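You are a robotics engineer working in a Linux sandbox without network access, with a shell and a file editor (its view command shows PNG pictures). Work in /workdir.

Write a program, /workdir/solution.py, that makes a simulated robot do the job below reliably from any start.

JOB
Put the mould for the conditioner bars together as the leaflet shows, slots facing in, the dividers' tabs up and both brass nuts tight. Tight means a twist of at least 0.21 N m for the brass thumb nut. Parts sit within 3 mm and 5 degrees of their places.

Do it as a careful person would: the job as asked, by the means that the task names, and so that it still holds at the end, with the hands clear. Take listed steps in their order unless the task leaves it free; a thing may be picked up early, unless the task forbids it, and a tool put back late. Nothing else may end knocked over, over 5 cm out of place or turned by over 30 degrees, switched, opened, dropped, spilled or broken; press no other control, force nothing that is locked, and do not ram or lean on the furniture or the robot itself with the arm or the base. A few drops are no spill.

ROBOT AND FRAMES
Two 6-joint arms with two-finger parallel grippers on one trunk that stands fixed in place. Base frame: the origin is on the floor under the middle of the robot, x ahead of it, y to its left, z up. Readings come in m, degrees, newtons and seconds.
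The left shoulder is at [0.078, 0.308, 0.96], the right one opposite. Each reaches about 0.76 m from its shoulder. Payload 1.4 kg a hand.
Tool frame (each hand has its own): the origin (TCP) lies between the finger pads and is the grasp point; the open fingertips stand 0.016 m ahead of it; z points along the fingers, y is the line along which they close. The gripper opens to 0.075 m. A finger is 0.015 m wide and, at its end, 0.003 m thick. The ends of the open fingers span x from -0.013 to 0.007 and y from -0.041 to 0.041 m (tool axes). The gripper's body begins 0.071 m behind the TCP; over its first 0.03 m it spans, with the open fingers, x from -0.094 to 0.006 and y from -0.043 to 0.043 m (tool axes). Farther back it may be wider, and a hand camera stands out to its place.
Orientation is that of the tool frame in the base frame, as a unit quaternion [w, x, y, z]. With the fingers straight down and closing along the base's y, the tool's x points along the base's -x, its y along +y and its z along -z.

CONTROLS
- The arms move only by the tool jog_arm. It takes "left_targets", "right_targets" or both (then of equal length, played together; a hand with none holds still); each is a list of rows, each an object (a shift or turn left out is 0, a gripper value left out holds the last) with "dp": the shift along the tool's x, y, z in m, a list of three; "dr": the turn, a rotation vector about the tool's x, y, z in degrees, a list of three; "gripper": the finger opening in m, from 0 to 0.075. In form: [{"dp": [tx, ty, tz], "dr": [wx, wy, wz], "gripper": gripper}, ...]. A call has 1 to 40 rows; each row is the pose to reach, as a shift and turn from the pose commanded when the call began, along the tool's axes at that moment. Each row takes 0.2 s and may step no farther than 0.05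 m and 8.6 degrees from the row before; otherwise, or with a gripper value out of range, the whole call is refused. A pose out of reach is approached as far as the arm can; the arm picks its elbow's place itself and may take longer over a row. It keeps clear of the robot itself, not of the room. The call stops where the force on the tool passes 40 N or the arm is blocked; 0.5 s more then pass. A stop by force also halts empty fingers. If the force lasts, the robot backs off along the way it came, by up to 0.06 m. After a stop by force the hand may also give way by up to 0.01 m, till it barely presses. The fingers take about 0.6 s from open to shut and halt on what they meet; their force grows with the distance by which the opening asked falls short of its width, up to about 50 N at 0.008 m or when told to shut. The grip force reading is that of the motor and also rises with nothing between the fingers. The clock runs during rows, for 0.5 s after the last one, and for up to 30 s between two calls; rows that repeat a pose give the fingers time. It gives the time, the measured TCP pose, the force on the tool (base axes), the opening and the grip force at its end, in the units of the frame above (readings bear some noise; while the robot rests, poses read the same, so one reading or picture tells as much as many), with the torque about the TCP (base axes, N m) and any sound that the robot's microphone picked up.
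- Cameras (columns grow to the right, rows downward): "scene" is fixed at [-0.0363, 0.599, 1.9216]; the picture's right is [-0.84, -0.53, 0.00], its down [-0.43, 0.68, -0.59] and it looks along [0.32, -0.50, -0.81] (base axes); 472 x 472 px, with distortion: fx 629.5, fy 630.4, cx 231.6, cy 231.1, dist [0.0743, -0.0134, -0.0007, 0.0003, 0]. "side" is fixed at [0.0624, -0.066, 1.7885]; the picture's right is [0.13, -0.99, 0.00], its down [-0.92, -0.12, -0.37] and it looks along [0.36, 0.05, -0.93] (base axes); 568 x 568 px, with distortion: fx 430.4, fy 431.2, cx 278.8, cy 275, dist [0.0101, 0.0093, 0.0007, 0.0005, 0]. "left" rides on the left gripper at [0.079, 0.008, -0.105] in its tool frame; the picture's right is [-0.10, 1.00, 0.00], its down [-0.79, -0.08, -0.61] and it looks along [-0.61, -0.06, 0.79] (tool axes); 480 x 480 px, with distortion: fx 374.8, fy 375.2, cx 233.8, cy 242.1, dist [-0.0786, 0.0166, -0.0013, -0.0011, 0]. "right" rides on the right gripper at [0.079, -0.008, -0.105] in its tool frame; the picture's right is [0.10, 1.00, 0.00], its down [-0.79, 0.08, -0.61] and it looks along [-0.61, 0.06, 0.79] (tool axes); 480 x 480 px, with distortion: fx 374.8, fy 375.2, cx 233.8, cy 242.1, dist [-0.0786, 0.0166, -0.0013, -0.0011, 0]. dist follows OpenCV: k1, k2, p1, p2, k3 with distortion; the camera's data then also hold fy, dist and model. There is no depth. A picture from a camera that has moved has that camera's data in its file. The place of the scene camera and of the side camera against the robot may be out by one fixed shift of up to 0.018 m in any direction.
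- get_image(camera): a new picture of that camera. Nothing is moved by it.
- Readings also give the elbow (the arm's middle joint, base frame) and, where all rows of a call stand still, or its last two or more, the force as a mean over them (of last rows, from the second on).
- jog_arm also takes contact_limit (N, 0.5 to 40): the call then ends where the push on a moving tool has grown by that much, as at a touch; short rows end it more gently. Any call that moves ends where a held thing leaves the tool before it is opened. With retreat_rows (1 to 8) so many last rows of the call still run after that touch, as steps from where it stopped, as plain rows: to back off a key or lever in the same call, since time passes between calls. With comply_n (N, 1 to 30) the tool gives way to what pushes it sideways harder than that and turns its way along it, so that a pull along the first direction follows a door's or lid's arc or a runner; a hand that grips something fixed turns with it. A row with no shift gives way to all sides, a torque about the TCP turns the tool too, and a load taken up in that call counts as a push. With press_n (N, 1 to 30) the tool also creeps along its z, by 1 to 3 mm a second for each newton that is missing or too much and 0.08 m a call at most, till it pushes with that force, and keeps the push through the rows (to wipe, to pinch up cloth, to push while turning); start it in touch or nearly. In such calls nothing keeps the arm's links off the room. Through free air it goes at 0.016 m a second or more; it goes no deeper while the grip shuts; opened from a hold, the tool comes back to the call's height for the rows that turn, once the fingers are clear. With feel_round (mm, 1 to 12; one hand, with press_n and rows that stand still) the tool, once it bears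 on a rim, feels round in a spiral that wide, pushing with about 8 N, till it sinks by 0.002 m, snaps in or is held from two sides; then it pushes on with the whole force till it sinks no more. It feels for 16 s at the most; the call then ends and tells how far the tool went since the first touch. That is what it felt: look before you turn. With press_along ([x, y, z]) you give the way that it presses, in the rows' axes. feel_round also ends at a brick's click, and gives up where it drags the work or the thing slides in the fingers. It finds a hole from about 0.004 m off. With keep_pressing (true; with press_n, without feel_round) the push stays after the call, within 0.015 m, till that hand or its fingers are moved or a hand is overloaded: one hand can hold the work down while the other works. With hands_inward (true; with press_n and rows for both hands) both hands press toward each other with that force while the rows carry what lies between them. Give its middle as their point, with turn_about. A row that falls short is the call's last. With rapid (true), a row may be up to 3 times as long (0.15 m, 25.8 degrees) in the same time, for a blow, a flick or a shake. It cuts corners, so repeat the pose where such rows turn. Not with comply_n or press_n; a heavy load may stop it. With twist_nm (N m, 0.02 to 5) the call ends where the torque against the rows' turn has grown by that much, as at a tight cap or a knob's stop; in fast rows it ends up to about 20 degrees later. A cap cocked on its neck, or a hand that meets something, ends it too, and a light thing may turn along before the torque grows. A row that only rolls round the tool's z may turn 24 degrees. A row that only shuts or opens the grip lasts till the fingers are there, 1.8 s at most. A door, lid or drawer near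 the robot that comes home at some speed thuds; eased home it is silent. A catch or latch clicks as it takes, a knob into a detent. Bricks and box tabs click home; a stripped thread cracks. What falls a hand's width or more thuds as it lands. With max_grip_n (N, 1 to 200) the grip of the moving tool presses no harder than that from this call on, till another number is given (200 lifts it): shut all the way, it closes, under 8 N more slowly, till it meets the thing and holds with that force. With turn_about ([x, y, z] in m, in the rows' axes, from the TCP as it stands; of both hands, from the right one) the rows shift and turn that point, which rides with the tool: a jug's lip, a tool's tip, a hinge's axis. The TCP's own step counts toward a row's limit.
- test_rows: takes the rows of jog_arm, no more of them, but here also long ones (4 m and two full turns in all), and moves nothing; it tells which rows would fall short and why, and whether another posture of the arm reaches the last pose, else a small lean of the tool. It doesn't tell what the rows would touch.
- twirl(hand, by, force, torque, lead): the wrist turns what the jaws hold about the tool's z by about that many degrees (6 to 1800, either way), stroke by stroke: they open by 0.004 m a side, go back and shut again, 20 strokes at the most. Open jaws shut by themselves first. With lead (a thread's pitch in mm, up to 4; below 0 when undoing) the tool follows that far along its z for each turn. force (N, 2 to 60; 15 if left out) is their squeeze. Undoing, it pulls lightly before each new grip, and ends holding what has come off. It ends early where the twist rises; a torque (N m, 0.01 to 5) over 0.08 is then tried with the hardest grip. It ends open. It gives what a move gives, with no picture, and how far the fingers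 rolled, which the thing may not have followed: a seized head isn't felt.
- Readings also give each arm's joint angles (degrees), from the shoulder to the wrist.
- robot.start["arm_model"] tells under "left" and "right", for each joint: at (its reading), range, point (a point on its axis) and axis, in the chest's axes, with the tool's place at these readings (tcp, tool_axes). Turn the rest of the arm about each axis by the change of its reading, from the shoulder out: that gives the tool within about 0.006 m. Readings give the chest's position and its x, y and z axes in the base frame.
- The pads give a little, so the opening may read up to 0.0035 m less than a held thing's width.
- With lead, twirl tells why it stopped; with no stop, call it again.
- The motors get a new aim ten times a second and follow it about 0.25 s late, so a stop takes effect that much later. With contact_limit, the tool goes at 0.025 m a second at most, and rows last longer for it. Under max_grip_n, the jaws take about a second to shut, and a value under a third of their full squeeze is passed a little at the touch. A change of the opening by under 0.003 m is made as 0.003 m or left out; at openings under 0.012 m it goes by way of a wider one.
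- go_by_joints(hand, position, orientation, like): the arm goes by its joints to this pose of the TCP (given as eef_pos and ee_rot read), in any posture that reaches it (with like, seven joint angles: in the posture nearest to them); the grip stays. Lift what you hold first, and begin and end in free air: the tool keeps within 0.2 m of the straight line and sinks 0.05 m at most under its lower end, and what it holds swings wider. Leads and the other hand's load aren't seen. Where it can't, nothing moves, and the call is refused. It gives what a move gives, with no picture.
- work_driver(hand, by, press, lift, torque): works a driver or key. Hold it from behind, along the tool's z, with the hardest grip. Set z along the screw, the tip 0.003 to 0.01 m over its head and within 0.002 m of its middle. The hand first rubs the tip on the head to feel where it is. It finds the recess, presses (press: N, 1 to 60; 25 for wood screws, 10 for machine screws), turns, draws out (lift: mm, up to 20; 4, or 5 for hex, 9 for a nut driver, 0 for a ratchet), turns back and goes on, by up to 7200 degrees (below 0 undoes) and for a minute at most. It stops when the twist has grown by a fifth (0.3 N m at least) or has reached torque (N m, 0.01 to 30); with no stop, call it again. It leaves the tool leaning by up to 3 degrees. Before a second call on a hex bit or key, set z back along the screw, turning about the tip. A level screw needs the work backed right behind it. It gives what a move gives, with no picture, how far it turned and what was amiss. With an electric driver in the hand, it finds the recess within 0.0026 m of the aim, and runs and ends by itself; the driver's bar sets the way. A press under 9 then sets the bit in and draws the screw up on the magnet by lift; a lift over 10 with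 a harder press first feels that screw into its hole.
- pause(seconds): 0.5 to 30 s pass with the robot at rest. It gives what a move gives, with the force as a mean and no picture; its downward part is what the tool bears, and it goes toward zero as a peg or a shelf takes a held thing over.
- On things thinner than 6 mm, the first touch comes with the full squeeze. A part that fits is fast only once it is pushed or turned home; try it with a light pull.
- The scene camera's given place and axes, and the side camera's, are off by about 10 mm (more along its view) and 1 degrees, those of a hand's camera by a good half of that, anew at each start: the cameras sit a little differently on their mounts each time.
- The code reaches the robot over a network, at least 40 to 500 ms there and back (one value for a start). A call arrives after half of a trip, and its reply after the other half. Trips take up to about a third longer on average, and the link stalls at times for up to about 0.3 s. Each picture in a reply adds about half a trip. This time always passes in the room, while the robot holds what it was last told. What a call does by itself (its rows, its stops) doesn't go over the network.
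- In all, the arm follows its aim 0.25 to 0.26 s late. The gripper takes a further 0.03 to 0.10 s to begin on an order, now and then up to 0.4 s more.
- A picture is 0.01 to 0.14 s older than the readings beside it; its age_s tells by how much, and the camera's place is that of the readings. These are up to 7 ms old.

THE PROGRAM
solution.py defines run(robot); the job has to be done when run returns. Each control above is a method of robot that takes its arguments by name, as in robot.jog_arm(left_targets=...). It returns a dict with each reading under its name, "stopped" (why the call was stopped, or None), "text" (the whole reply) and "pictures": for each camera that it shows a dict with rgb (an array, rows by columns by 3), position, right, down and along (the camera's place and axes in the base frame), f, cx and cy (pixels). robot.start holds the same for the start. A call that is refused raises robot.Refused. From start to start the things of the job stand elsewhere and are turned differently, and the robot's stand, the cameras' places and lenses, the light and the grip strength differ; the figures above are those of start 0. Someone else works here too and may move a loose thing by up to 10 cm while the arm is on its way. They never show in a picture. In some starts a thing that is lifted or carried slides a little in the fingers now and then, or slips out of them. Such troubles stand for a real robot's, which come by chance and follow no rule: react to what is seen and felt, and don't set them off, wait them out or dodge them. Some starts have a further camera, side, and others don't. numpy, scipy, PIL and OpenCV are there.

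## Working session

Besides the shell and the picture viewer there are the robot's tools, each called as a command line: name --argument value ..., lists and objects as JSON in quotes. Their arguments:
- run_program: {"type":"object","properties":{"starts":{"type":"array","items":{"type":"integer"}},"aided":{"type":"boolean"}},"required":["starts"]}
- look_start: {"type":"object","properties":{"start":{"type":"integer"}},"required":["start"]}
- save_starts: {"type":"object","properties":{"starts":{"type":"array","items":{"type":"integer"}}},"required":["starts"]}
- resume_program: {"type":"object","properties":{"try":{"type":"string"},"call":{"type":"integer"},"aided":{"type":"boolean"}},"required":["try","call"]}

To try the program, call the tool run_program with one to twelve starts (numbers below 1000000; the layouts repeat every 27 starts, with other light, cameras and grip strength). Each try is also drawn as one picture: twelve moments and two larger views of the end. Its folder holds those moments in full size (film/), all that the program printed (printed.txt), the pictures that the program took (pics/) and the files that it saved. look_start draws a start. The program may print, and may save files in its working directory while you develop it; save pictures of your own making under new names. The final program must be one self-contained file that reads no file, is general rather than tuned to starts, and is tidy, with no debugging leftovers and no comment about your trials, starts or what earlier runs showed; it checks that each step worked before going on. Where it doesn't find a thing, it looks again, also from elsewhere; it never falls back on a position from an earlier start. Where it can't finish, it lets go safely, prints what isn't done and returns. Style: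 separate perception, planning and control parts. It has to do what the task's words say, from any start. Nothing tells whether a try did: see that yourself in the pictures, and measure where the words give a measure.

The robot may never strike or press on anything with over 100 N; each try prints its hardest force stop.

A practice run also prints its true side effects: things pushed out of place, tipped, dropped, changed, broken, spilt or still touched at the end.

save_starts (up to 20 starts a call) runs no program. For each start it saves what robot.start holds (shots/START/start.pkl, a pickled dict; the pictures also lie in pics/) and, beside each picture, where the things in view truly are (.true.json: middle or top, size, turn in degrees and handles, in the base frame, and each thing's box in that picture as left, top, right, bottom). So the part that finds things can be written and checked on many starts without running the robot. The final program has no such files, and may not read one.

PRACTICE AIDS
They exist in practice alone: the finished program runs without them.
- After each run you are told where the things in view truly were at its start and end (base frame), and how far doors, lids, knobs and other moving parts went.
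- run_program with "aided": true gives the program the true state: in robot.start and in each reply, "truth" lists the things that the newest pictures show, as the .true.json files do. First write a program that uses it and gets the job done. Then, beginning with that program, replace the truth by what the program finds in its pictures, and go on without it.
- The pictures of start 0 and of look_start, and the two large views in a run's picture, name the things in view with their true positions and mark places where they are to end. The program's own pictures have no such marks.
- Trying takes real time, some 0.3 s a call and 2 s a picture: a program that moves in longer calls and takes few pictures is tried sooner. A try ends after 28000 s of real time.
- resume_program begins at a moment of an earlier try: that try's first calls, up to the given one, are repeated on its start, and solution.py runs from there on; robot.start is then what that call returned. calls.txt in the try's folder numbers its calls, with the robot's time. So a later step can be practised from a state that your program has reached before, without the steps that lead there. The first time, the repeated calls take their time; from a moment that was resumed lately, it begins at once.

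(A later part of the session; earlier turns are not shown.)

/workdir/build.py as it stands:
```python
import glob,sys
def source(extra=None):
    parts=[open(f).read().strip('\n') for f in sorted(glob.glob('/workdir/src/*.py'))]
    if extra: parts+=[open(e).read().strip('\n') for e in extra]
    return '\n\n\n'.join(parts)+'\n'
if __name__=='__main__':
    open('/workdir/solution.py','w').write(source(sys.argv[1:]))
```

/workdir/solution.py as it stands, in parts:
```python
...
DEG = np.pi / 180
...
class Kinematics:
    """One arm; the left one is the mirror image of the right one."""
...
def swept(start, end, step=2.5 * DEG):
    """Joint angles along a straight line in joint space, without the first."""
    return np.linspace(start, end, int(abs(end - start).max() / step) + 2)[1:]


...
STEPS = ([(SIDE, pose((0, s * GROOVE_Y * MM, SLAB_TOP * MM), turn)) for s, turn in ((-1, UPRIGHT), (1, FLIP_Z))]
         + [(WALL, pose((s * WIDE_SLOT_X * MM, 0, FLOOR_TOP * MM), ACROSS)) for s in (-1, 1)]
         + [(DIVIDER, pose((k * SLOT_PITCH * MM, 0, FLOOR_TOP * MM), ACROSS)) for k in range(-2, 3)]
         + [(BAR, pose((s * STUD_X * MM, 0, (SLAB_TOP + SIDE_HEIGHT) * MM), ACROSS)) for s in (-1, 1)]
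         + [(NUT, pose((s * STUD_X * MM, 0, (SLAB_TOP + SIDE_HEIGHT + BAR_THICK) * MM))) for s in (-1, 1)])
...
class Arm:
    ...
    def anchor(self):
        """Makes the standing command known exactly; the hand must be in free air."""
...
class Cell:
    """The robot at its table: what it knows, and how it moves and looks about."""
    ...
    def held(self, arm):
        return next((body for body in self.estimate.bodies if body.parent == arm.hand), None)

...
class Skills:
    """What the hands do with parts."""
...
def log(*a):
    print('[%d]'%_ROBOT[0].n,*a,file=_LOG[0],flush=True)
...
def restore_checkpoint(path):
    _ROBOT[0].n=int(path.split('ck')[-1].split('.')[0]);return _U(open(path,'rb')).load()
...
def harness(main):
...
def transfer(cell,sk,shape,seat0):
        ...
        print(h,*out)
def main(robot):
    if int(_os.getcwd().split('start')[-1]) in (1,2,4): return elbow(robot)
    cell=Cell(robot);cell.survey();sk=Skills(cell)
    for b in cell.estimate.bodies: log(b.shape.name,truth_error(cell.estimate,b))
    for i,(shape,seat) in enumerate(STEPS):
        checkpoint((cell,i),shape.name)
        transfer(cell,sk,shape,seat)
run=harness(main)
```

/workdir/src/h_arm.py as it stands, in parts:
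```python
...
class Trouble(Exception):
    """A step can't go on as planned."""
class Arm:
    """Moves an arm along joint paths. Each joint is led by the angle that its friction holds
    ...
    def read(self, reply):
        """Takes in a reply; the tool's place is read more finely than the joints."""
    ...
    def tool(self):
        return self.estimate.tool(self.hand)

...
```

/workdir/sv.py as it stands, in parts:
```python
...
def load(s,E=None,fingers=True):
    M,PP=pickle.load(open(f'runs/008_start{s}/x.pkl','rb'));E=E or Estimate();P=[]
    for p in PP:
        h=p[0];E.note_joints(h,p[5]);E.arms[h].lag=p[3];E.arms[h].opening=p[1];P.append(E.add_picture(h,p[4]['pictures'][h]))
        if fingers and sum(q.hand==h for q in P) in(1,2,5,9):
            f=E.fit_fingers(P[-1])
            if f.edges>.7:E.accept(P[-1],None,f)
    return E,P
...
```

run_program --starts '[1,2,20,5,9,0]' --aided true

```text
start 1: the program ran to its end; ended at 78 s after 48 calls; force stops 0; side effects: none; picture: runs/010_start1/film.png
truly, at the start (base frame, m): mould base middle [0.462, -0.118, 0.787], turned 32.0 degrees; slotted side middle [0.539, 0.145, 0.775], turned -75.0 degrees; end wall middle [0.525, -0.385, 0.771], turned -97.0 degrees; clamp bar middle [0.388, 0.042, 0.757], turned 93.0 degrees; slotted side middle [0.47, 0.223, 0.775], turned -83.0 degrees; end wall middle [0.516, -0.455, 0.771], turned -97.0 degrees; clamp bar middle [0.346, 0.132, 0.757], turned 107.0 degrees; pink divider middle [0.386, -0.327, 0.783], turned -97.0 degrees; pink divider middle [0.38, -0.377, 0.783], turned -97.0 degrees; pink divider middle [0.373, -0.427, 0.783], turned -97.0 degrees; pink divider middle [0.367, -0.476, 0.783], turned -97.0 degrees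; pink divider middle [0.361, -0.526, 0.783], turned -97.0 degrees; brass thumb nut middle [0.469, 0.067, 0.758], turned 112.0 degrees; brass thumb nut middle [0.292, 0.235, 0.758], turned -64.0 degrees; parts board middle [0.433, -0.434, 0.751], turned -97.0 degrees; folded teal t-shirt middle [0.504, 0.596, 0.769], turned -89.0 degrees
truly, at the end (base frame, m): mould base middle [0.462, -0.118, 0.787], turned 32.0 degrees; slotted side middle [0.539, 0.145, 0.775], turned -75.0 degrees; end wall middle [0.525, -0.385, 0.771], turned -97.0 degrees; clamp bar middle [0.388, 0.042, 0.757], turned 93.0 degrees; slotted side middle [0.47, 0.223, 0.775], turned -83.0 degrees; end wall middle [0.516, -0.455, 0.771], turned -97.0 degrees; clamp bar middle [0.346, 0.132, 0.757], turned 107.0 degrees; pink divider middle [0.386, -0.327, 0.783], turned -97.0 degrees; pink divider middle [0.38, -0.377, 0.783], turned -97.0 degrees; pink divider middle [0.373, -0.427, 0.783], turned -97.0 degrees; pink divider middle [0.367, -0.476, 0.783], turned -97.0 degrees; pink divider middle [0.361, -0.526, 0.783], turned -97.0 degrees; brass thumb nut middle [0.469, 0.067, 0.758], turned 112.0 degrees; brass thumb nut middle [0.292, 0.235, 0.758], turned -64.0 degrees; folded teal t-shirt middle [0.504, 0.596, 0.769], turned -89.0 degrees; parts board middle [0.433, -0.434, 0.751], turned -97.0 degrees
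left 70:4 60:5 50:5 42:7 36:6 30:4 26:4 29:5 35:5 41:7 50:6 60:6 42 70 36 70 32 70 28 70 24 70
right 70:4 60:6 51:6 43:8 36:7 30:5 25:3 30:4 36:7 42:6 50:6 60:5 42 70 36 70 32 70 28 70 24 70
calls 48 sim 77 real 120 robot 120

start 2: the program ran to its end; ended at 75 s after 48 calls; force stops 0; side effects: none; picture: runs/010_start2/film.png
truly, at the start (base frame, m): mould base middle [0.548, -0.14, 0.787], turned -4.0 degrees; slotted side middle [0.686, 0.086, 0.775], turned 96.0 degrees; end wall middle [0.647, -0.391, 0.771], turned -97.0 degrees; clamp bar middle [0.406, 0.301, 0.749], turned -61.0 degrees; slotted side middle [0.575, 0.226, 0.775], turned 91.0 degrees; end wall middle [0.639, -0.461, 0.771], turned -97.0 degrees; clamp bar middle [0.494, 0.183, 0.757], turned -87.0 degrees; pink divider middle [0.508, -0.334, 0.783], turned -97.0 degrees; pink divider middle [0.502, -0.384, 0.783], turned -97.0 degrees; pink divider middle [0.496, -0.433, 0.783], turned -97.0 degrees; pink divider middle [0.49, -0.483, 0.783], turned -97.0 degrees; pink divider middle [0.484, -0.533, 0.783], turned -97.0 degrees; brass thumb nut middle [0.637, 0.069, 0.758], turned 137.0 degrees; brass thumb nut middle [0.51, 0.121, 0.758], turned 91.0 degrees; parts board middle [0.556, -0.441, 0.751], turned -97.0 degrees; folded teal t-shirt middle [0.603, 0.596, 0.769], turned -89.0 degrees
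truly, at the end (base frame, m): mould base middle [0.548, -0.14, 0.787], turned -4.0 degrees; slotted side middle [0.686, 0.086, 0.775], turned 96.0 degrees; end wall middle [0.647, -0.391, 0.771], turned -97.0 degrees; clamp bar middle [0.406, 0.301, 0.749], turned -61.0 degrees; slotted side middle [0.575, 0.226, 0.775], turned 91.0 degrees; end wall middle [0.639, -0.461, 0.771], turned -97.0 degrees; clamp bar middle [0.494, 0.183, 0.757], turned -87.0 degrees; pink divider middle [0.508, -0.334, 0.783], turned -97.0 degrees; pink divider middle [0.502, -0.384, 0.783], turned -97.0 degrees; pink divider middle [0.496, -0.433, 0.783], turned -97.0 degrees; pink divider middle [0.49, -0.483, 0.783], turned -97.0 degrees; pink divider middle [0.484, -0.533, 0.783], turned -97.0 degrees; brass thumb nut middle [0.637, 0.069, 0.758], turned 137.0 degrees; brass thumb nut middle [0.51, 0.121, 0.758], turned 91.0 degrees; parts board middle [0.556, -0.441, 0.751], turned -97.0 degrees; folded teal t-shirt middle [0.603, 0.596, 0.769], turned -89.0 degrees
left 69:5 59:6 49:3 43:7 36:7 30:7 25:6 29:5 35:6 43:8 50:7 60:5 42 70 36 70 32 70 28 70 24 70
right 71:5 61:5 51:6 43:7 38:6 33:6 27:5 31:2 35:6 41:6 49:6 60:4 42 70 36 70 32 70 28 70 24 70
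calls 48 sim 75 real 113 robot 113

start 20: the program ran to its end; ended at 157 s after 75 calls; force stops 0; side effects: mould side1 is still touched; picture: runs/010_start20/film.png
truly, at the start (base frame, m): mould base middle [0.465, -0.021, 0.787], turned 83.0 degrees; slotted side middle [0.626, 0.385, 0.775], turned 95.0 degrees; end wall middle [0.563, -0.256, 0.771], turned -85.0 degrees; clamp bar middle [0.466, 0.398, 0.757], turned 70.0 degrees; slotted side middle [0.58, 0.366, 0.775], turned 98.0 degrees; end wall middle [0.569, -0.325, 0.771], turned -85.0 degrees; clamp bar middle [0.352, 0.297, 0.754], turned 143.0 degrees; pink divider middle [0.415, -0.229, 0.783], turned -85.0 degrees; pink divider middle [0.419, -0.278, 0.783], turned -85.0 degrees; pink divider middle [0.424, -0.328, 0.783], turned -85.0 degrees; pink divider middle [0.428, -0.378, 0.783], turned -85.0 degrees; pink divider middle [0.433, -0.428, 0.783], turned -85.0 degrees; brass thumb nut middle [0.357, 0.162, 0.752], turned -71.0 degrees; brass thumb nut middle [0.424, 0.173, 0.758], turned 24.0 degrees; parts board middle [0.509, 0.304, 0.744], turned -85.0 degrees; parts board middle [0.483, -0.323, 0.751], turned -85.0 degrees
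truly, at the end (base frame, m): mould base middle [0.465, -0.021, 0.787], turned 83.0 degrees; slotted side middle [0.626, 0.385, 0.775], turned 95.0 degrees; end wall middle [0.563, -0.256, 0.771], turned -85.0 degrees; clamp bar middle [0.466, 0.398, 0.757], turned 70.0 degrees; slotted side middle [0.501, -0.026, 0.789], turned -97.0 degrees; end wall middle [0.569, -0.325, 0.771], turned -85.0 degrees; clamp bar middle [0.352, 0.297, 0.754], turned 143.0 degrees; pink divider middle [0.415, -0.229, 0.783], turned -85.0 degrees; pink divider middle [0.419, -0.278, 0.783], turned -85.0 degrees; pink divider middle [0.424, -0.328, 0.783], turned -85.0 degrees; pink divider middle [0.428, -0.378, 0.783], turned -85.0 degrees; pink divider middle [0.433, -0.428, 0.783], turned -85.0 degrees; brass thumb nut middle [0.357, 0.162, 0.752], turned -71.0 degrees; brass thumb nut middle [0.424, 0.173, 0.758], turned 24.0 degrees; leaflet middle [0.815, 0.017, 0.873], turned -94.0 degrees; parts board middle [0.483, -0.323, 0.751], turned -85.0 degrees
side [-0.9 -1.1  3.8] [-0.4  0.2  0.1]
tack([commands, [commands[-1]] * wait, rests[-1]]))
                     ~~~~~~~~~^^^^^^^^^^^^^^^^^^^^^^^^^^^^^^^^^^^^^^^^^^^^^^
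    return _nx.concatenate(arrs, 0, dtype=dtype, casting=casting)
           ~~~~~~~~~~~~~~~^^^^^^^^^^^^^^^^^^^^^^^^^^^^^^^^^^^^^^^
ValueError: all the input array dimensions except for the concatenation axis must match exactly, but along dimension 1, the array at index 0 has size 6 and the array at index 1 has size 0

calls 75 sim 157 real 319 robot 285

start 5: the program ran to its end; ended at 167 s after 70 calls; force stops 0; side effects: mould side1 is still touched; picture: runs/010_start5/film.png
truly, at the start (base frame, m): mould base middle [0.462, -0.054, 0.787], turned -158.0 degrees; slotted side middle [0.651, 0.083, 0.774], turned 79.0 degrees; end wall middle [0.565, -0.267, 0.771], turned -81.0 degrees; clamp bar middle [0.404, 0.308, 0.757], turned -83.0 degrees; slotted side middle [0.527, 0.323, 0.775], turned -98.0 degrees; end wall middle [0.576, -0.336, 0.771], turned -81.0 degrees; clamp bar middle [0.366, 0.224, 0.754], turned 111.0 degrees; pink divider middle [0.416, -0.25, 0.783], turned -81.0 degrees; pink divider middle [0.424, -0.299, 0.783], turned -81.0 degrees; pink divider middle [0.432, -0.349, 0.783], turned -81.0 degrees; pink divider middle [0.44, -0.398, 0.783], turned -81.0 degrees; pink divider middle [0.447, -0.447, 0.783], turned -81.0 degrees; brass thumb nut middle [0.523, 0.158, 0.758], turned -61.0 degrees; brass thumb nut middle [0.453, 0.265, 0.758], turned -131.0 degrees; parts board middle [0.485, 0.228, 0.744], turned -83.0 degrees; parts board middle [0.491, -0.339, 0.751], turned -81.0 degrees
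truly, at the end (base frame, m): mould base middle [0.462, -0.054, 0.787], turned -158.0 degrees; slotted side middle [0.651, 0.083, 0.774], turned 79.0 degrees; end wall middle [0.565, -0.267, 0.771], turned -81.0 degrees; clamp bar middle [0.404, 0.308, 0.757], turned -83.0 degrees; slotted side middle [0.477, -0.087, 0.792], turned -158.0 degrees; end wall middle [0.576, -0.336, 0.771], turned -81.0 degrees; clamp bar middle [0.366, 0.224, 0.754], turned 111.0 degrees; pink divider middle [0.416, -0.25, 0.783], turned -81.0 degrees; pink divider middle [0.424, -0.299, 0.783], turned -81.0 degrees; pink divider middle [0.432, -0.349, 0.783], turned -81.0 degrees; pink divider middle [0.44, -0.398, 0.783], turned -81.0 degrees; pink divider middle [0.447, -0.447, 0.783], turned -81.0 degrees; brass thumb nut middle [0.523, 0.158, 0.758], turned -61.0 degrees; brass thumb nut middle [0.453, 0.265, 0.758], turned -131.0 degrees; parts board middle [0.491, -0.339, 0.751], turned -81.0 degrees; parts board middle [0.485, 0.228, 0.744], turned -83.0 degrees
side [1.4 1.2 7.9] [ 0.7 -0.9  0.1]
tack([commands, [commands[-1]] * wait, rests[-1]]))
                     ~~~~~~~~~^^^^^^^^^^^^^^^^^^^^^^^^^^^^^^^^^^^^^^^^^^^^^^
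    return _nx.concatenate(arrs, 0, dtype=dtype, casting=casting)
           ~~~~~~~~~~~~~~~^^^^^^^^^^^^^^^^^^^^^^^^^^^^^^^^^^^^^^^
ValueError: all the input array dimensions except for the concatenation axis must match exactly, but along dimension 1, the array at index 0 has size 6 and the array at index 1 has size 0

calls 70 sim 167 real 350 robot 293

start 9: the program ran to its end; ended at 153 s after 65 calls; force stops 0; side effects: mould side1 is still touched; picture: runs/010_start9/film.png
truly, at the start (base frame, m): mould base middle [0.554, -0.221, 0.787], turned 167.0 degrees; slotted side middle [0.666, 0.134, 0.775], turned -85.0 degrees; end wall middle [0.637, -0.507, 0.771], turned -96.0 degrees; clamp bar middle [0.39, 0.204, 0.754], turned 132.0 degrees; slotted side middle [0.592, 0.175, 0.775], turned 100.0 degrees; end wall middle [0.63, -0.577, 0.771], turned -96.0 degrees; clamp bar middle [0.48, 0.131, 0.757], turned -85.0 degrees; pink divider middle [0.497, -0.453, 0.783], turned -96.0 degrees; pink divider middle [0.492, -0.502, 0.783], turned -96.0 degrees; pink divider middle [0.487, -0.552, 0.783], turned -96.0 degrees; pink divider middle [0.482, -0.602, 0.783], turned -96.0 degrees; pink divider middle [0.477, -0.652, 0.783], turned -96.0 degrees; brass thumb nut middle [0.472, 0.062, 0.758], turned -67.0 degrees; brass thumb nut middle [0.483, 0.185, 0.758], turned -4.0 degrees; parts board middle [0.547, -0.558, 0.751], turned -96.0 degrees; folded teal t-shirt middle [0.604, 0.496, 0.769], turned -89.0 degrees
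truly, at the end (base frame, m): mould base middle [0.554, -0.221, 0.787], turned 167.0 degrees; slotted side middle [0.666, 0.134, 0.775], turned -85.0 degrees; end wall middle [0.637, -0.507, 0.771], turned -96.0 degrees; clamp bar middle [0.39, 0.204, 0.754], turned 132.0 degrees; slotted side middle [0.613, 0.181, 0.808], turned 102.0 degrees; end wall middle [0.63, -0.577, 0.771], turned -96.0 degrees; clamp bar middle [0.48, 0.131, 0.757], turned -85.0 degrees; pink divider middle [0.497, -0.453, 0.783], turned -96.0 degrees; pink divider middle [0.492, -0.502, 0.783], turned -96.0 degrees; pink divider middle [0.487, -0.552, 0.783], turned -96.0 degrees; pink divider middle [0.482, -0.602, 0.783], turned -96.0 degrees; pink divider middle [0.477, -0.652, 0.783], turned -96.0 degrees; brass thumb nut middle [0.472, 0.062, 0.758], turned -67.0 degrees; brass thumb nut middle [0.483, 0.185, 0.758], turned -4.0 degrees; parts board middle [0.551, 0.123, 0.744], turned -85.0 degrees; folded teal t-shirt middle [0.604, 0.496, 0.769], turned -89.0 degrees
 2257, in run
    try: main(_ROBOT[0])
         ~~~~^^^^^^^^^^^
  File "solution.py", line 2314, in main
    transfer(cell,sk,shape,seat)
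    ~~~~~~~~^^^^^^^^^^^^^^^^^^^^
  File "solution.py", line 2281, in transfer
    r=sk.insert(arm,b,lambda:seat()@sym);log('INSERTED',tw(r));print(shape.name,tw(r))
  File "solution.py", line 2140, in insert
    cell.travel(arm, kinematics.solve(tool_at(entry + 0.022)))
    ~~~~~~~~~~~^^^^^^^^^^^^^^^^^^^^^^^^^^^^^^^^^^^^^^^^^^^^^^^
  File "solution.py", line 1985, in travel
    raise Trouble("there is no clear way")
<run_path>.Trouble: there is no clear way

calls 65 sim 153 real 301 robot 258

start 0: the program ran to its end; ended at 159 s after 74 calls; force stops 0; side effects: mould side1 is still touched; picture: runs/010_start0/film.png
truly, at the start (base frame, m): mould base middle [0.46, -0.151, 0.787], turned -167.0 degrees; slotted side middle [0.622, 0.123, 0.775], turned -91.0 degrees; end wall middle [0.572, -0.378, 0.771], turned -84.0 degrees; clamp bar middle [0.4, 0.267, 0.754], turned 50.0 degrees; slotted side middle [0.582, 0.182, 0.775], turned -84.0 degrees; end wall middle [0.58, -0.448, 0.771], turned -84.0 degrees; clamp bar middle [0.358, 0.014, 0.754], turned 75.0 degrees; pink divider middle [0.424, -0.354, 0.783], turned -84.0 degrees; pink divider middle [0.429, -0.404, 0.783], turned -84.0 degrees; pink divider middle [0.435, -0.454, 0.783], turned -84.0 degrees; pink divider middle [0.44, -0.504, 0.783], turned -84.0 degrees; pink divider middle [0.446, -0.553, 0.783], turned -84.0 degrees; brass thumb nut middle [0.511, 0.023, 0.758], turned 71.0 degrees; brass thumb nut middle [0.446, 0.071, 0.758], turned -125.0 degrees; parts board middle [0.495, -0.447, 0.751], turned -84.0 degrees; folded teal t-shirt middle [0.554, 0.546, 0.769], turned -89.0 degrees
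truly, at the end (base frame, m): mould base middle [0.46, -0.151, 0.787], turned -167.0 degrees; slotted side middle [0.677, 0.133, 0.752], turned -91.0 degrees; end wall middle [0.572, -0.378, 0.771], turned -84.0 degrees; clamp bar middle [0.4, 0.267, 0.754], turned 50.0 degrees; slotted side middle [0.477, -0.183, 0.793], turned -166.0 degrees; end wall middle [0.58, -0.448, 0.771], turned -84.0 degrees; clamp bar middle [0.358, 0.014, 0.754], turned 75.0 degrees; pink divider middle [0.424, -0.354, 0.783], turned -84.0 degrees; pink divider middle [0.429, -0.404, 0.783], turned -84.0 degrees; pink divider middle [0.435, -0.454, 0.783], turned -84.0 degrees; pink divider middle [0.44, -0.504, 0.783], turned -84.0 degrees; pink divider middle [0.446, -0.553, 0.783], turned -84.0 degrees; brass thumb nut middle [0.512, 0.023, 0.758], turned 71.0 degrees; brass thumb nut middle [0.447, 0.072, 0.758], turned -125.0 degrees; parts board middle [0.495, -0.447, 0.751], turned -84.0 degrees; parts board middle [0.508, 0.124, 0.744], turned -91.0 degrees
side [9.5 2.5 7.9] [ 0.9 -1.8  0.1]
tack([commands, [commands[-1]] * wait, rests[-1]]))
                     ~~~~~~~~~^^^^^^^^^^^^^^^^^^^^^^^^^^^^^^^^^^^^^^^^^^^^^^
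    return _nx.concatenate(arrs, 0, dtype=dtype, casting=casting)
           ~~~~~~~~~~~~~~~^^^^^^^^^^^^^^^^^^^^^^^^^^^^^^^^^^^^^^^
ValueError: all the input array dimensions except for the concatenation axis must match exactly, but along dimension 1, the array at index 0 has size 6 and the array at index 1 has size 0

calls 74 sim 159 real 324 robot 274
```

```bash
cd /workdir && sed -i 's/\[commands\[-1\]\] \* wait/np.tile(commands[-1], (wait, 1))/' src/h_arm.py && for s in 0 9; do grep -A40 "CHECKPOINT side" runs/010_start$s/log.txt | grep -v "^  File\|^    " | cut -c1-200 | head -$((s==0?34:16)); done
python - <<'EOF'
s=open('/workdir/runs/009_start5/solution.py').read()
s=s.replace("run=harness(main)",'''def main(robot):
    cell,i=restore_checkpoint('/workdir/runs/009_start5/ck128.pkl');sk=Skills(cell)
    old=Arm.send
    def send(arm,commands,**k):
        if len(commands)<15 or cell.held(arm) is None: return old(arm,commands,**k)
        log('commands\\n',commands/DEG)
        for part in [commands[:12]]+[commands[j:j+2] for j in range(12,len(commands),2)]:
            ok=old(arm,part,**k);log('cmd',part[-1]/DEG,'got',arm.reading/DEG,arm.tool[:3,3].round(3),arm.reply['right_contact_force'],arm.reply['text'][-150:].replace('\\n','|') if not ok else '')
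            if not ok: break
        arm.read(arm.robot.pause(seconds=1));log('after',arm.reading/DEG);arm.robot.get_image(camera='scene')
        raise Trouble('end')
    Arm.send=send
    transfer(cell,sk,*STEPS[i])
run=harness(main)''')
open('/workdir/solution.py','w').write(s)
EOF
```

```text
[54] CHECKPOINT side
[54] plan side 1.9436766415051818 0.3295258719967313 0.09538601244021204 0.6s
[54] plan side inf 1.522234843709594 0.09538601244021204 0.6s
[54] TRANSFER side right lean 46.0 contact [0.01 0.   0.04] q [[ 44.79  77.58  44.82   0.18  80.13 -64.02]
 [ 16.43  26.28 124.93 -11.11  91.92   2.36]]
[55]    follow r d [ 80.56  47.92 -24.42 -83.29 -10.29 -37.99] miss [ 0.39 -0.2  -0.49  0.56 -0.05 -0.22] [-2.2  4.4  4.1] [ 0.  -0.2  0.6] F [1.2, 2.6, 1.0] w 0.05
[56]   sight side True n239 e0.87 col0.90 con0.42 s2.3 shift [-2.1 -2.   2.3] [ 0.3 -0.1 -0.3] est-true [-2.8 -0.7  2.7] yaw 0.2 tilt 1/0
[57]    follow r d [-0.38  0.    0.    0.46  0.    0.41] miss [-0.03  0.1  -0.16 -0.39  0.03 -0.14] [1.5 0.7 1.5] [ 0.2 -0.4  0. ] F [1.5, 2.0, -0.6] w 0.05
[58]    follow r d [0.   0.   0.   0.46 0.   0.32] miss [-0.06  0.03 -0.01  0.02 -0.09 -0.02] [ 0.2 -0.3 -0.3] [-0.  0.  0.] F [0.5, 0.2, -1.0] w 0.05
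[58]   settle [ 0.6 -6.1 -0.4] [ 0.4  0.1 -1. ] -> [-2.  -1.6  2. ] [ 0.5 -0.7 -0.2] 0.6
[59]    follow r d [  0.92  12.58 -19.86   6.32   1.06   0.5 ] miss [-0.18 -0.57  0.46 -0.22 -0.01  0.3 ] [ 1.6 -1.3  3.9] [ 0.4 -0.  -0.3] F [0.3, 1.2, 0.0] w 0.05
[60]    follow r d [ 0.    0.    0.    0.8  -0.74 -0.33] miss [-0.12 -0.07  0.09 -0.8   0.27  0.05] [ 2.9 -0.3  2.8] [ 0.5 -0.6 -0.4] F [-1.1, -0.7, 0.8] w 0.05
[61]    follow r d [ 0.    0.    0.    0.79 -0.74  0.  ] miss [ 0.02 -0.04 -0.   -0.28  0.27 -0.  ] [1.  0.2 1.5] [ 0.1 -0.3 -0.2] F [0.9, 0.4, -0.4] w 0.05
[62]    follow r d [ 0.    0.    0.    0.42 -0.22 -0.18] miss [-0.08 -0.01  0.04 -0.38  0.02 -0.01] [ 1.4 -0.2  1.1] [ 0.2 -0.3 -0.1] F [-2.0, -2.1, 0.2] w 0.05
[62]   settle [-1.6  1.3 -3.9] [-0.4  0.   0.3] -> [-0.   1.5 -2.7] [-0.2 -0.5 -0.7] 1.7
[63]   grip 0.0 -> 0.0136 24.7 moved [-0.5  2.4  2.8] [0.4 0.  0.4]
[64]    follow r d [-0.   -3.5   0.05  3.46  0.    0.  ] miss [-0.11 -0.15 -0.1  -0.62 -0.09  0.01] [2.4 0.8 4.6] [ 0.6 -0.6 -0. ] F [2.4, 3.6, -2.6] w 0.0136
[65]   sight side True n 70 e0.77 col0.95 con0.45 s4.0 shift [ 6.9 -0.4 -6.5] [-3.1 -0.5 -3.5] est-true [-2.6 -1.3  3.7] yaw -0.2 tilt 46/46
[66]    follow r d [-27.95 -55.25  80.99 -12.32  13.3   66.08] miss [-0.33 -0.19 -0.65  0.37 -0.16  0.18] [ 3.6 -0.8  4.2] [ 0.4 -0.4 -0.3] F [0.9, 1.6, -1.4] w 0.0136
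[67]   sight base True n224 e0.90 col0.94 con0.34 s3.6 shift [3.1 2.3 3.8] [ 0.3 -0.6 -0. ] est-true [-1.8 -0.4  0.1] yaw 0.4 tilt 0/0
[67]   sight side True n 69 e0.92 col0.92 con0.59 s0.2 shift [ 0.1  0.  -0.1] [-0.  0.  0.] est-true [-2.8 -1.8  1.9] yaw 0.2 tilt 0/0
[68]    follow r d [ 0.36  2.59  1.93 -5.55  0.13  0.07] miss [-0.33 -0.39 -0.23  0.36 -0.16  0.11] [ 1.6 -1.5  3.1] [ 0.3 -0.2 -0.3] F [0.0, 1.0, -1.5] w 0.0136
[69]   sight base True n234 e0.88 col0.90 con0.32 s2.2 shift [1.7 1.1 1.9] [ 0.1 -0.3  0. ] est-true [-1.8 -0.4  0.1] yaw 0.4 tilt 0/0
[69]   sight side True n 69 e0.90 col0.94 con0.59 s0.2 shift [ 0.   0.1 -0. ] [0.1 0.  0. ] est-true [-2.2 -1.2  0.7] yaw 0.2 tilt 1/1
[70]    follow r d [ 0.27  0.    0.   -0.17  0.    0.  ] miss [-0.24 -0.02 -0.03 -0.15  0.04  0.09] [ 1.2 -1.5  0.7] [ 0.1 -0.2 -0.3] F [0.4, 0.6, -1.2] w 0.0136
[71]    follow r d [ 0.    0.    0.    0.   -0.47  0.  ] miss [-0.05  0.07 -0.04 -0.03 -0.11 -0.  ] [ 0.2  0.  -0.2] [0.1 0.  0. ] F [0.3, -0.8, -1.1] w 0.0136
[71]   settle [0.2 2.2 0. ] [-0.2 -0.2  0.2] -> [-0.8 -0.1  0. ] [-0.7 -0.1 -0.1] 0.8
[72]   sight base True n228 e0.89 col0.91 con0.35 s0.8 shift [0.2 0.  0.2] [-0. -0. -0.] est-true [-1.8 -0.4  0.1] yaw 0.4 tilt 0/0
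[72]   sight side True n 69 e0.92 col0.94 con0.59 s0.1 shift [-0. -0.  0.] [ 0.  0. -0.] est-true [-3.1 -1.8  0.8] yaw -0.4 tilt 2/2
[72]   settle [-0.6 -0.4  0. ] [-0.7  0.  -0.2] -> [-0.6 -0.4  0. ] [-0.7  0.  -0.2] 0.9
[73]    follow r d [0.   2.37 0.   0.   0.   0.  ] miss [-0.02 -0.75 -0.01 -0.44  0.01  0.16] [3.3 0.9 6.3] [ 0.4 -1.1 -0.1] F [-0.2, 0.0, -0.3] w 0.0136
[74]    follow r d [ 0.43  2.08  0.69 -2.4   0.87 -0.2 ] miss [-0.29 -0.79 -0.47 -0.76 -0.52 -0.02] [ 7.7  1.6 10. ] [ 0.9 -1.8  0.1] F [-1.6, 0.1, -0.3] w 0.0136
[74] INSERTED [9.5 2.5 7.9] [ 0.9 -1.8  0.1]
[74] Traceback (most recent call last):
[54] CHECKPOINT side
[54] plan side 1.5964118923242854 0.311794750712624 0.16229727338428596 0.3s
[54] plan side inf 0.8344515890569189 0.16229727338428596 0.2s
[54] TRANSFER side right lean 46.0 contact [0.01 0.   0.04] q [[ 39.5   78.65  42.91   2.19  72.62 -69.08]
 [ 17.17  42.42  95.61   6.   108.64  23.73]]
[55]    follow r d [ 74.86  49.49 -26.31 -77.1  -17.63 -39.52] miss [ 0.28 -0.62 -0.02  0.43  0.01  0.03] [-1.6  2.9  5.8] [ 0.1 -0.1  0.3] F [-1.1, 0.1, 1.1] w 0.0601
[56]   sight side True n190 e0.87 col0.93 con0.37 s2.6 shift [-0.3 -3.1  3.4] [ 0.2 -0.3 -0.4] est-true [ 0.3 -1.6  1.8] yaw -0.1 tilt 1/0
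[57]    follow r d [-0.34  0.    0.    0.99  0.    0.  ] miss [ 0.07 -0.03  0.01 -0.88  0.07  0.07] [1.4 2.  3.1] [ 0.6 -0.7 -0. ] F [0.0, 1.1, -0.2] w 0.0601
[58]    follow r d [0.   0.   0.   0.91 0.23 0.  ] miss [-0.01  0.06 -0.05 -0.16  0.03 -0.01] [0.5 0.1 0.1] [ 0.1 -0.1 -0. ] F [0.0, 0.6, 0.3] w 0.0601
[58]   settle [-0.  -5.6 -2.9] [ 0.2 -0.1 -0.7] -> [-1.  -1.   0.2] [ 0.8 -0.7 -0.1] 0.5
[59]    follow r d [  1.36  12.91 -19.92   5.65   1.06   1.04] miss [-0.13 -0.54 -0.08  0.37  0.14  0.01] [ 2.1 -1.   5.8] [ 0.1 -0.2 -0.3] F [-3.2, -2.6, 1.3] w 0.0601
[60]    follow r d [ 0.    0.    0.    1.22 -0.64 -0.22] miss [-0.05 -0.08  0.06 -0.02  0.3   0.14] [ 1.  -1.2  0.4] [-0.1 -0.  -0.4] F [0.2, -0.8, 0.9] w 0.0601
[61]    follow r d [0.42 0.   0.   0.   1.16 0.  ] miss [-0.13 -0.04  0.06 -0.03 -0.11 -0.  ] [ 0.8 -1.   0.1] [ 0.  0. -0.] F [-0.4, -0.1, -0.2] w 0.0601
[62]    follow r d [ 0.    0.    0.    0.   -0.38  0.  ] miss [-0.09  0.09 -0.1   0.04  0.03  0.04] [ 0.8 -0.9 -0.4] [-0.   0.  -0.1] F [-2.4, -2.7, -0.3] w 0.0601
[62]   settle [-2.1  1.  -5.8] [-0.1  0.2  0.3] -> [ 0.9  2.4 -1.8] [ 0.8 -0.5  0.4] 1.6
[63]   grip 0.0 -> 0.0137 21.5 moved [0.3 1.1 2.4] [ 0.1 -0.1  0.2]
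```

resume_program --try "009_start5" --call 128 --aided true

```text
start 5: the program ran to its end; ended at 294 s after 14 calls; force stops 1, the hardest at 40 N; side effects: mould end1 is still touched; picture: runs/011_start5/film.png
truly, at the start (base frame, m): mould base middle [0.462, -0.054, 0.787], turned -158.0 degrees; slotted side middle [0.651, 0.083, 0.774], turned 79.0 degrees; end wall middle [0.565, -0.267, 0.771], turned -81.0 degrees; clamp bar middle [0.404, 0.308, 0.757], turned -83.0 degrees; slotted side middle [0.527, 0.323, 0.775], turned -98.0 degrees; end wall middle [0.576, -0.336, 0.771], turned -81.0 degrees; clamp bar middle [0.366, 0.224, 0.754], turned 111.0 degrees; pink divider middle [0.416, -0.25, 0.783], turned -81.0 degrees; pink divider middle [0.424, -0.299, 0.783], turned -81.0 degrees; pink divider middle [0.432, -0.349, 0.783], turned -81.0 degrees; pink divider middle [0.44, -0.398, 0.783], turned -81.0 degrees; pink divider middle [0.447, -0.447, 0.783], turned -81.0 degrees; brass thumb nut middle [0.523, 0.158, 0.758], turned -61.0 degrees; brass thumb nut middle [0.453, 0.265, 0.758], turned -131.0 degrees; parts board middle [0.485, 0.228, 0.744], turned -83.0 degrees; parts board middle [0.491, -0.339, 0.751], turned -81.0 degrees
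truly, at the end (base frame, m): mould base middle [0.462, -0.054, 0.787], turned -158.0 degrees; slotted side middle [0.448, -0.021, 0.788], turned 22.0 degrees; end wall middle [0.392, -0.083, 0.792], turned 22.0 degrees; clamp bar middle [0.404, 0.308, 0.757], turned -83.0 degrees; slotted side middle [0.476, -0.087, 0.788], turned -157.0 degrees; end wall middle [0.545, -0.019, 0.852], turned 22.0 degrees; clamp bar middle [0.366, 0.224, 0.754], turned 111.0 degrees; pink divider middle [0.416, -0.25, 0.783], turned -81.0 degrees; pink divider middle [0.424, -0.299, 0.783], turned -81.0 degrees; pink divider middle [0.432, -0.349, 0.783], turned -81.0 degrees; pink divider middle [0.44, -0.398, 0.783], turned -81.0 degrees; pink divider middle [0.447, -0.448, 0.783], turned -81.0 degrees; brass thumb nut middle [0.524, 0.158, 0.758], turned -61.0 degrees; brass thumb nut middle [0.453, 0.265, 0.758], turned -131.0 degrees; parts board middle [0.485, 0.228, 0.744], turned -83.0 degrees; leaflet middle [0.833, -0.124, 0.873], turned -90.0 degrees
 + 0.022)))
    ~~~~~~~~~~~^^^^^^^^^^^^^^^^^^^^^^^^^^^^^^^^^^^^^^^^^^^^^^^
  File "solution.py", line 1963, in travel
    if not arm.follow(path):
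           ~~~~~~~~~~^^^^^^
  File "solution.py", line 2186, in new
    return g(old,*a,**k)
  File "solution.py", line 2208, in _
    q0=arm.joints;r=old(arm,path,*a,**k);h=arm.hand
                    ~~~^^^^^^^^^^^^^^^^^
  File "solution.py", line 1848, in follow
    done = self.send(np.vstack([commands, [commands[-1]] * wait, goals[-1] + self.lead[:, 0]]))
  File "solution.py", line 2271, in send
    raise Trouble('end')
<run_path>.Trouble: end

calls 142 sim 294 real 73 robot 73
```

```bash
cd /workdir && grep -A48 "commands$" runs/011_start5/log.txt | grep -v "^  File\|^    " | tail -28 | cut -c1-260; ls runs/011_start5/pics | tail -4
```

```text
 [ -3.18  37.42  92.57  10.5   68.42 -21.67]
 [ -1.19  39.01  88.03  15.43  67.23 -26.3 ]
 [  0.79  40.62  83.49  20.37  66.03 -30.95]
 [  2.79  42.23  78.93  25.32  64.84 -35.62]
 [  4.79  43.85  74.35  30.3   63.63 -40.3 ]
 [  6.8   45.48  69.76  35.3   62.43 -45.  ]
 [  8.82  47.11  65.15  40.31  61.22 -49.72]
 [ 10.84  48.76  60.52  45.35  60.   -54.46]
 [ 12.88  50.42  55.86  50.42  58.77 -59.23]
 [ 14.93  52.09  51.18  55.52  57.54 -64.03]
 [ 17.    53.77  46.46  60.65  56.3  -68.86]
 [ 19.07  55.46  41.71  65.82  55.05 -73.72]
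 [ 21.17  57.17  36.93  71.03  53.79 -78.62]
 [ 23.28  58.9   32.11  76.28  52.52 -83.55]
 [ 24.86  60.95  29.13  78.61  51.61 -86.99]
 [ 24.98  63.2   29.06  74.49  51.71 -85.08]
 [ 25.03  63.54  32.33  71.85  51.75 -85.  ]
 [ 25.03  63.54  32.33  71.85  51.75 -85.  ]
 [ 25.03  63.54  32.33  71.85  51.75 -85.  ]
 [ 24.54  62.22  31.85  72.7   52.32 -85.81]]
[137] cmd [ 12.88  50.42  55.86  50.42  58.77 -59.23] got [ 12.79  49.19  56.95  49.36  59.8  -58.11] [ 0.58 -0.14  0.88] [-5.7, -0.6, -1.4] 
[138] cmd [ 17.    53.77  46.46  60.65  56.3  -68.86] got [ 16.94  52.98  47.19  59.11  57.39 -67.2 ] [ 0.57 -0.1   0.89] [-3.9, -0.1, -1.9] 
[139] cmd [ 21.17  57.17  36.93  71.03  53.79 -78.62] got [ 21.24  55.87  37.19  62.01  54.91 -77.6 ] [ 0.58 -0.05  0.91] [-7.7, -2.1, -3.4] 
[140]    REPLY jog_arm stopped in row 2 (right hand): the force on the tool passed its limit at 40 N (the readings are from after the stop); the commanded pose is now the measured one ['stops so far: 1, the hardest at 40 N', 'stopped in row 2 (right hand): the
[140] cmd [ 24.86  60.95  29.13  78.61  51.61 -86.99] got [ 24.61  58.69  38.32  58.03  51.89 -86.19] [ 0.57 -0.01  0.89] [3.7, 1.1, -0.4]  row 2 (right hand): the force on the tool passed its limit at 40 N (the readings are from after the stop); the commanded
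[141]    REPLY pause None ['stops so far: 1, the hardest at 40 N']
[141] after [ 24.61  59.69  38.61  59.93  51.89 -85.69]
[142] Traceback (most recent call last):
164_right.json
164_right.png
171_scene.json
171_scene.png
```

```bash
cd /workdir && python - <<'EOF'
import cv2,numpy as np,pickle
a=cv2.imread('runs/011_start5/pics/171_scene.png');print(a.shape)
b=cv2.imread('runs/011_start5/film.png')[600:,640:]
a=cv2.resize(a[40:300,100:420],None,fx=3,fy=3,interpolation=cv2.INTER_CUBIC);a=(255*(a/255)**.7).astype('u1')
cv2.imwrite('v/a.png',a)
s=pickle.load(open('shots/5/start.pkl','rb'));print(s['right_joint angles'],s['left_joint angles']);print([(j['at'],j['range']) for j in s['arm_model']['right']['joints']] if 'joints' in s['arm_model']['right'] else s['arm_model']['right'])
import numpy as np
for r in ('010_start5','010_start0','010_start20'):
    R=pickle.load(open(f'runs/{r}/raw.pkl','rb'));print(r,[(x[0][0],np.degrees(x[4][3:]).round().tolist()) for x in R if np.degrees(x[4][3])>60][:14])
EOF
```

```text
(472, 472, 3)
[-29.0, 5.6, 0.0, 103.0, 72.4, 90.6, -29.2] [15.3, 11.9, 0.0, 94.9, 73.3, 90.1, 14.8]
{'at': [-29.05, 5.65, 0.0, 102.96, 72.41, 90.64, -29.25], 'range': [[-148.0, 173.0], [-88.0, 118.0], [0.0, 0.0], [2.0, 175.0], [-88.0, 88.0], [2.0, 178.0], [-118.0, 118.0]], 'point': [[0.06, -0.3, -0.0409], [0.0775, -0.3097, 0.0], [0.0775, -0.3097, 0.0], [0.1002, -0.3223, 0.2627], [0.3199, -0.4443, 0.2414], [0.3533, -0.4629, 0.1667], [0.318, -0.4438, 0.1322]], 'axis': [[0.0, 0.0, 1.0], [0.4856, 0.8742, 0.0], [0.0, 0.0, 0.0], [0.4856, 0.8742, 0.0], [0.4856, 0.8742, 0.0], [-0.8741, 0.4855, 0.0176], [-0.0209, -0.0013, -0.9998]], 'slides': [False, False, False, False, False, False, False], 'tcp': [0.2713, -0.4441, 0.0021], 'tool_axes': [[-0.9998, -0.0036, 0.0209], [-0.0036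, 1.0, -0.0012], [-0.0209, -0.0013, -0.9998]]}
010_start5 [('l', [74.0, 90.0, -26.0]), ('r', [74.0, 90.0, -26.0]), ('l', [72.0, 90.0, 0.0]), ('l', [76.0, 90.0, -0.0]), ('l', [78.0, 90.0, 9.0]), ('l', [76.0, 90.0, 64.0]), ('l', [74.0, 90.0, 0.0]), ('l', [74.0, 90.0, 9.0]), ('l', [72.0, 90.0, 0.0]), ('l', [74.0, 90.0, -27.0]), ('r', [72.0, 90.0, -0.0]), ('r', [72.0, 90.0, 0.0]), ('r', [70.0, 90.0, 9.0]), ('r', [76.0, 90.0, 65.0])]
010_start0 [('l', [73.0, 90.0, -27.0]), ('r', [73.0, 90.0, -26.0]), ('l', [72.0, 90.0, -0.0]), ('l', [77.0, 90.0, 1.0]), ('l', [77.0, 90.0, 9.0]), ('l', [77.0, 90.0, 64.0]), ('l', [74.0, 90.0, 0.0]), ('l', [74.0, 90.0, 9.0]), ('l', [71.0, 90.0, 0.0]), ('l', [74.0, 90.0, -26.0]), ('r', [72.0, 90.0, -0.0]), ('r', [77.0, 90.0, 1.0]), ('r', [77.0, 90.0, 9.0]), ('r', [77.0, 90.0, 65.0])]
010_start20 [('l', [73.0, 91.0, -26.0]), ('r', [73.0, 91.0, -26.0]), ('l', [72.0, 89.0, -0.0]), ('l', [77.0, 90.0, 1.0]), ('l', [77.0, 90.0, 9.0]), ('l', [77.0, 90.0, 65.0]), ('l', [74.0, 90.0, -0.0]), ('l', [74.0, 90.0, 9.0]), ('l', [72.0, 90.0, 0.0]), ('l', [74.0, 90.0, -26.0]), ('r', [72.0, 89.0, -0.0]), ('r', [77.0, 90.0, 0.0]), ('r', [78.0, 90.0, 9.0]), ('r', [77.0, 90.0, 65.0])]
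```

View /workdir/v/a.png

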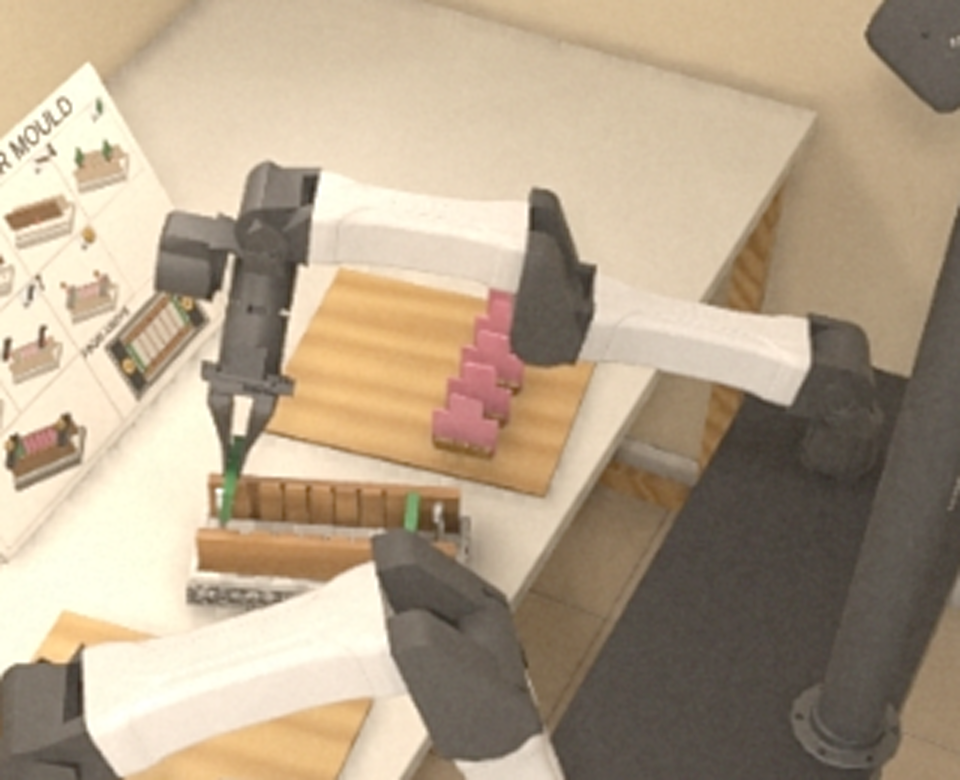

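```bash
cd /workdir && cat > exp/x3.py <<'EOF'
def main(robot):
    s=int(_os.getcwd().split('start')[-1]);cell=Cell(robot);a=cell.arms['left' if s==2 else 'right'];a.anchor()
    def go(q5,q6,q7): 
        q=np.array([-15,15,80,q5,q6,q7])*DEG;ok=a.send(np.vstack([swept(a.command,q,6*DEG),q]));return ok,(q-a.reading)/DEG
    for q7 in (-90,0,90):
        out=[]
        for q6 in (40,55,70,110,125,140):
            go(45,q6,q7)
            for q5 in (55,65,75,85):
                ok,m=go(q5,q6,q7)
                if m[3]>2.5 or not ok: break
            out.append('%d:%s%s'%(q6,'%.0f'%(a.reading[3]/DEG) if m[3]>2.5 else '-','' if ok else '!'))
            if not ok: a.anchor()
            go(45,q6,q7)
        print(q7,*out)
run=harness(main)
EOF
python build.py exp/harness.py exp/x3.py && python -c "
import solution as s, numpy as np
k=s.Kinematics('right')
print(k.tool(np.array([[-15,15,80,85,90,0],[-15,15,80,45,40,0],[-15,15,80,45,140,0]])*s.DEG)[:,:3,3].round(2))"
```

```text
[[ 0.34 -0.38  1.01]
 [ 0.5  -0.29  1.09]
 [ 0.43 -0.53  1.09]]
```

run_program --starts '[5,2]' --aided true

```text
start 5: the program ran to its end; ended at 182 s after 109 calls; force stops 0; side effects: none; picture: runs/012_start5/film.png
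truly, at the start (base frame, m): mould base middle [0.462, -0.054, 0.787], turned -158.0 degrees; slotted side middle [0.651, 0.083, 0.774], turned 79.0 degrees; end wall middle [0.565, -0.267, 0.771], turned -81.0 degrees; clamp bar middle [0.404, 0.308, 0.757], turned -83.0 degrees; slotted side middle [0.527, 0.323, 0.775], turned -98.0 degrees; end wall middle [0.576, -0.336, 0.771], turned -81.0 degrees; clamp bar middle [0.366, 0.224, 0.754], turned 111.0 degrees; pink divider middle [0.416, -0.25, 0.783], turned -81.0 degrees; pink divider middle [0.424, -0.299, 0.783], turned -81.0 degrees; pink divider middle [0.432, -0.349, 0.783], turned -81.0 degrees; pink divider middle [0.44, -0.398, 0.783], turned -81.0 degrees; pink divider middle [0.447, -0.447, 0.783], turned -81.0 degrees; brass thumb nut middle [0.523, 0.158, 0.758], turned -61.0 degrees; brass thumb nut middle [0.453, 0.265, 0.758], turned -131.0 degrees; parts board middle [0.485, 0.228, 0.744], turned -83.0 degrees; parts board middle [0.491, -0.339, 0.751], turned -81.0 degrees
truly, at the end (base frame, m): mould base middle [0.462, -0.054, 0.787], turned -158.0 degrees; slotted side middle [0.651, 0.083, 0.774], turned 79.0 degrees; end wall middle [0.565, -0.267, 0.771], turned -81.0 degrees; clamp bar middle [0.404, 0.308, 0.757], turned -83.0 degrees; slotted side middle [0.527, 0.323, 0.775], turned -98.0 degrees; end wall middle [0.576, -0.336, 0.771], turned -81.0 degrees; clamp bar middle [0.366, 0.224, 0.754], turned 111.0 degrees; pink divider middle [0.416, -0.25, 0.783], turned -81.0 degrees; pink divider middle [0.424, -0.299, 0.783], turned -81.0 degrees; pink divider middle [0.432, -0.349, 0.783], turned -81.0 degrees; pink divider middle [0.44, -0.398, 0.783], turned -81.0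 degrees; pink divider middle [0.447, -0.447, 0.783], turned -81.0 degrees; brass thumb nut middle [0.523, 0.158, 0.758], turned -61.0 degrees; brass thumb nut middle [0.453, 0.265, 0.758], turned -131.0 degrees; parts board middle [0.485, 0.228, 0.744], turned -83.0 degrees; parts board middle [0.491, -0.339, 0.751], turned -81.0 degrees
-90 40:81 55:80 70:80 110:79 125:78 140:78
0 40:81 55:80 70:80 110:79 125:79 140:78
90 40:81 55:80 70:80 110:79 125:78 140:78
calls 109 sim 181 real 292 robot 292

start 2: the program ran to its end; ended at 180 s after 109 calls; force stops 0; side effects: none; picture: runs/012_start2/film.png
truly, at the start (base frame, m): mould base middle [0.548, -0.14, 0.787], turned -4.0 degrees; slotted side middle [0.686, 0.086, 0.775], turned 96.0 degrees; end wall middle [0.647, -0.391, 0.771], turned -97.0 degrees; clamp bar middle [0.406, 0.301, 0.749], turned -61.0 degrees; slotted side middle [0.575, 0.226, 0.775], turned 91.0 degrees; end wall middle [0.639, -0.461, 0.771], turned -97.0 degrees; clamp bar middle [0.494, 0.183, 0.757], turned -87.0 degrees; pink divider middle [0.508, -0.334, 0.783], turned -97.0 degrees; pink divider middle [0.502, -0.384, 0.783], turned -97.0 degrees; pink divider middle [0.496, -0.433, 0.783], turned -97.0 degrees; pink divider middle [0.49, -0.483, 0.783], turned -97.0 degrees; pink divider middle [0.484, -0.533, 0.783], turned -97.0 degrees; brass thumb nut middle [0.637, 0.069, 0.758], turned 137.0 degrees; brass thumb nut middle [0.51, 0.121, 0.758], turned 91.0 degrees; parts board middle [0.556, -0.441, 0.751], turned -97.0 degrees; folded teal t-shirt middle [0.603, 0.596, 0.769], turned -89.0 degrees
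truly, at the end (base frame, m): mould base middle [0.548, -0.14, 0.787], turned -4.0 degrees; slotted side middle [0.686, 0.086, 0.775], turned 96.0 degrees; end wall middle [0.647, -0.391, 0.771], turned -97.0 degrees; clamp bar middle [0.406, 0.301, 0.749], turned -61.0 degrees; slotted side middle [0.575, 0.226, 0.775], turned 91.0 degrees; end wall middle [0.639, -0.461, 0.771], turned -97.0 degrees; clamp bar middle [0.494, 0.183, 0.757], turned -87.0 degrees; pink divider middle [0.508, -0.334, 0.783], turned -97.0 degrees; pink divider middle [0.502, -0.384, 0.783], turned -97.0 degrees; pink divider middle [0.496, -0.433, 0.783], turned -97.0 degrees; pink divider middle [0.49, -0.483, 0.783], turned -97.0 degrees; pink divider middle [0.484, -0.533, 0.783], turned -97.0 degrees; brass thumb nut middle [0.637, 0.069, 0.758], turned 137.0 degrees; brass thumb nut middle [0.51, 0.121, 0.758], turned 91.0 degrees; folded teal t-shirt middle [0.603, 0.596, 0.769], turned -89.0 degrees; folded grey t-shirt middle [0.62, 0.601, 0.749], turned -91.0 degrees
-90 40:- 55:- 70:- 110:- 125:- 140:-
0 40:- 55:- 70:- 110:- 125:- 140:-
90 40:- 55:- 70:- 110:- 125:- 140:-
calls 109 sim 180 real 287 robot 286
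```

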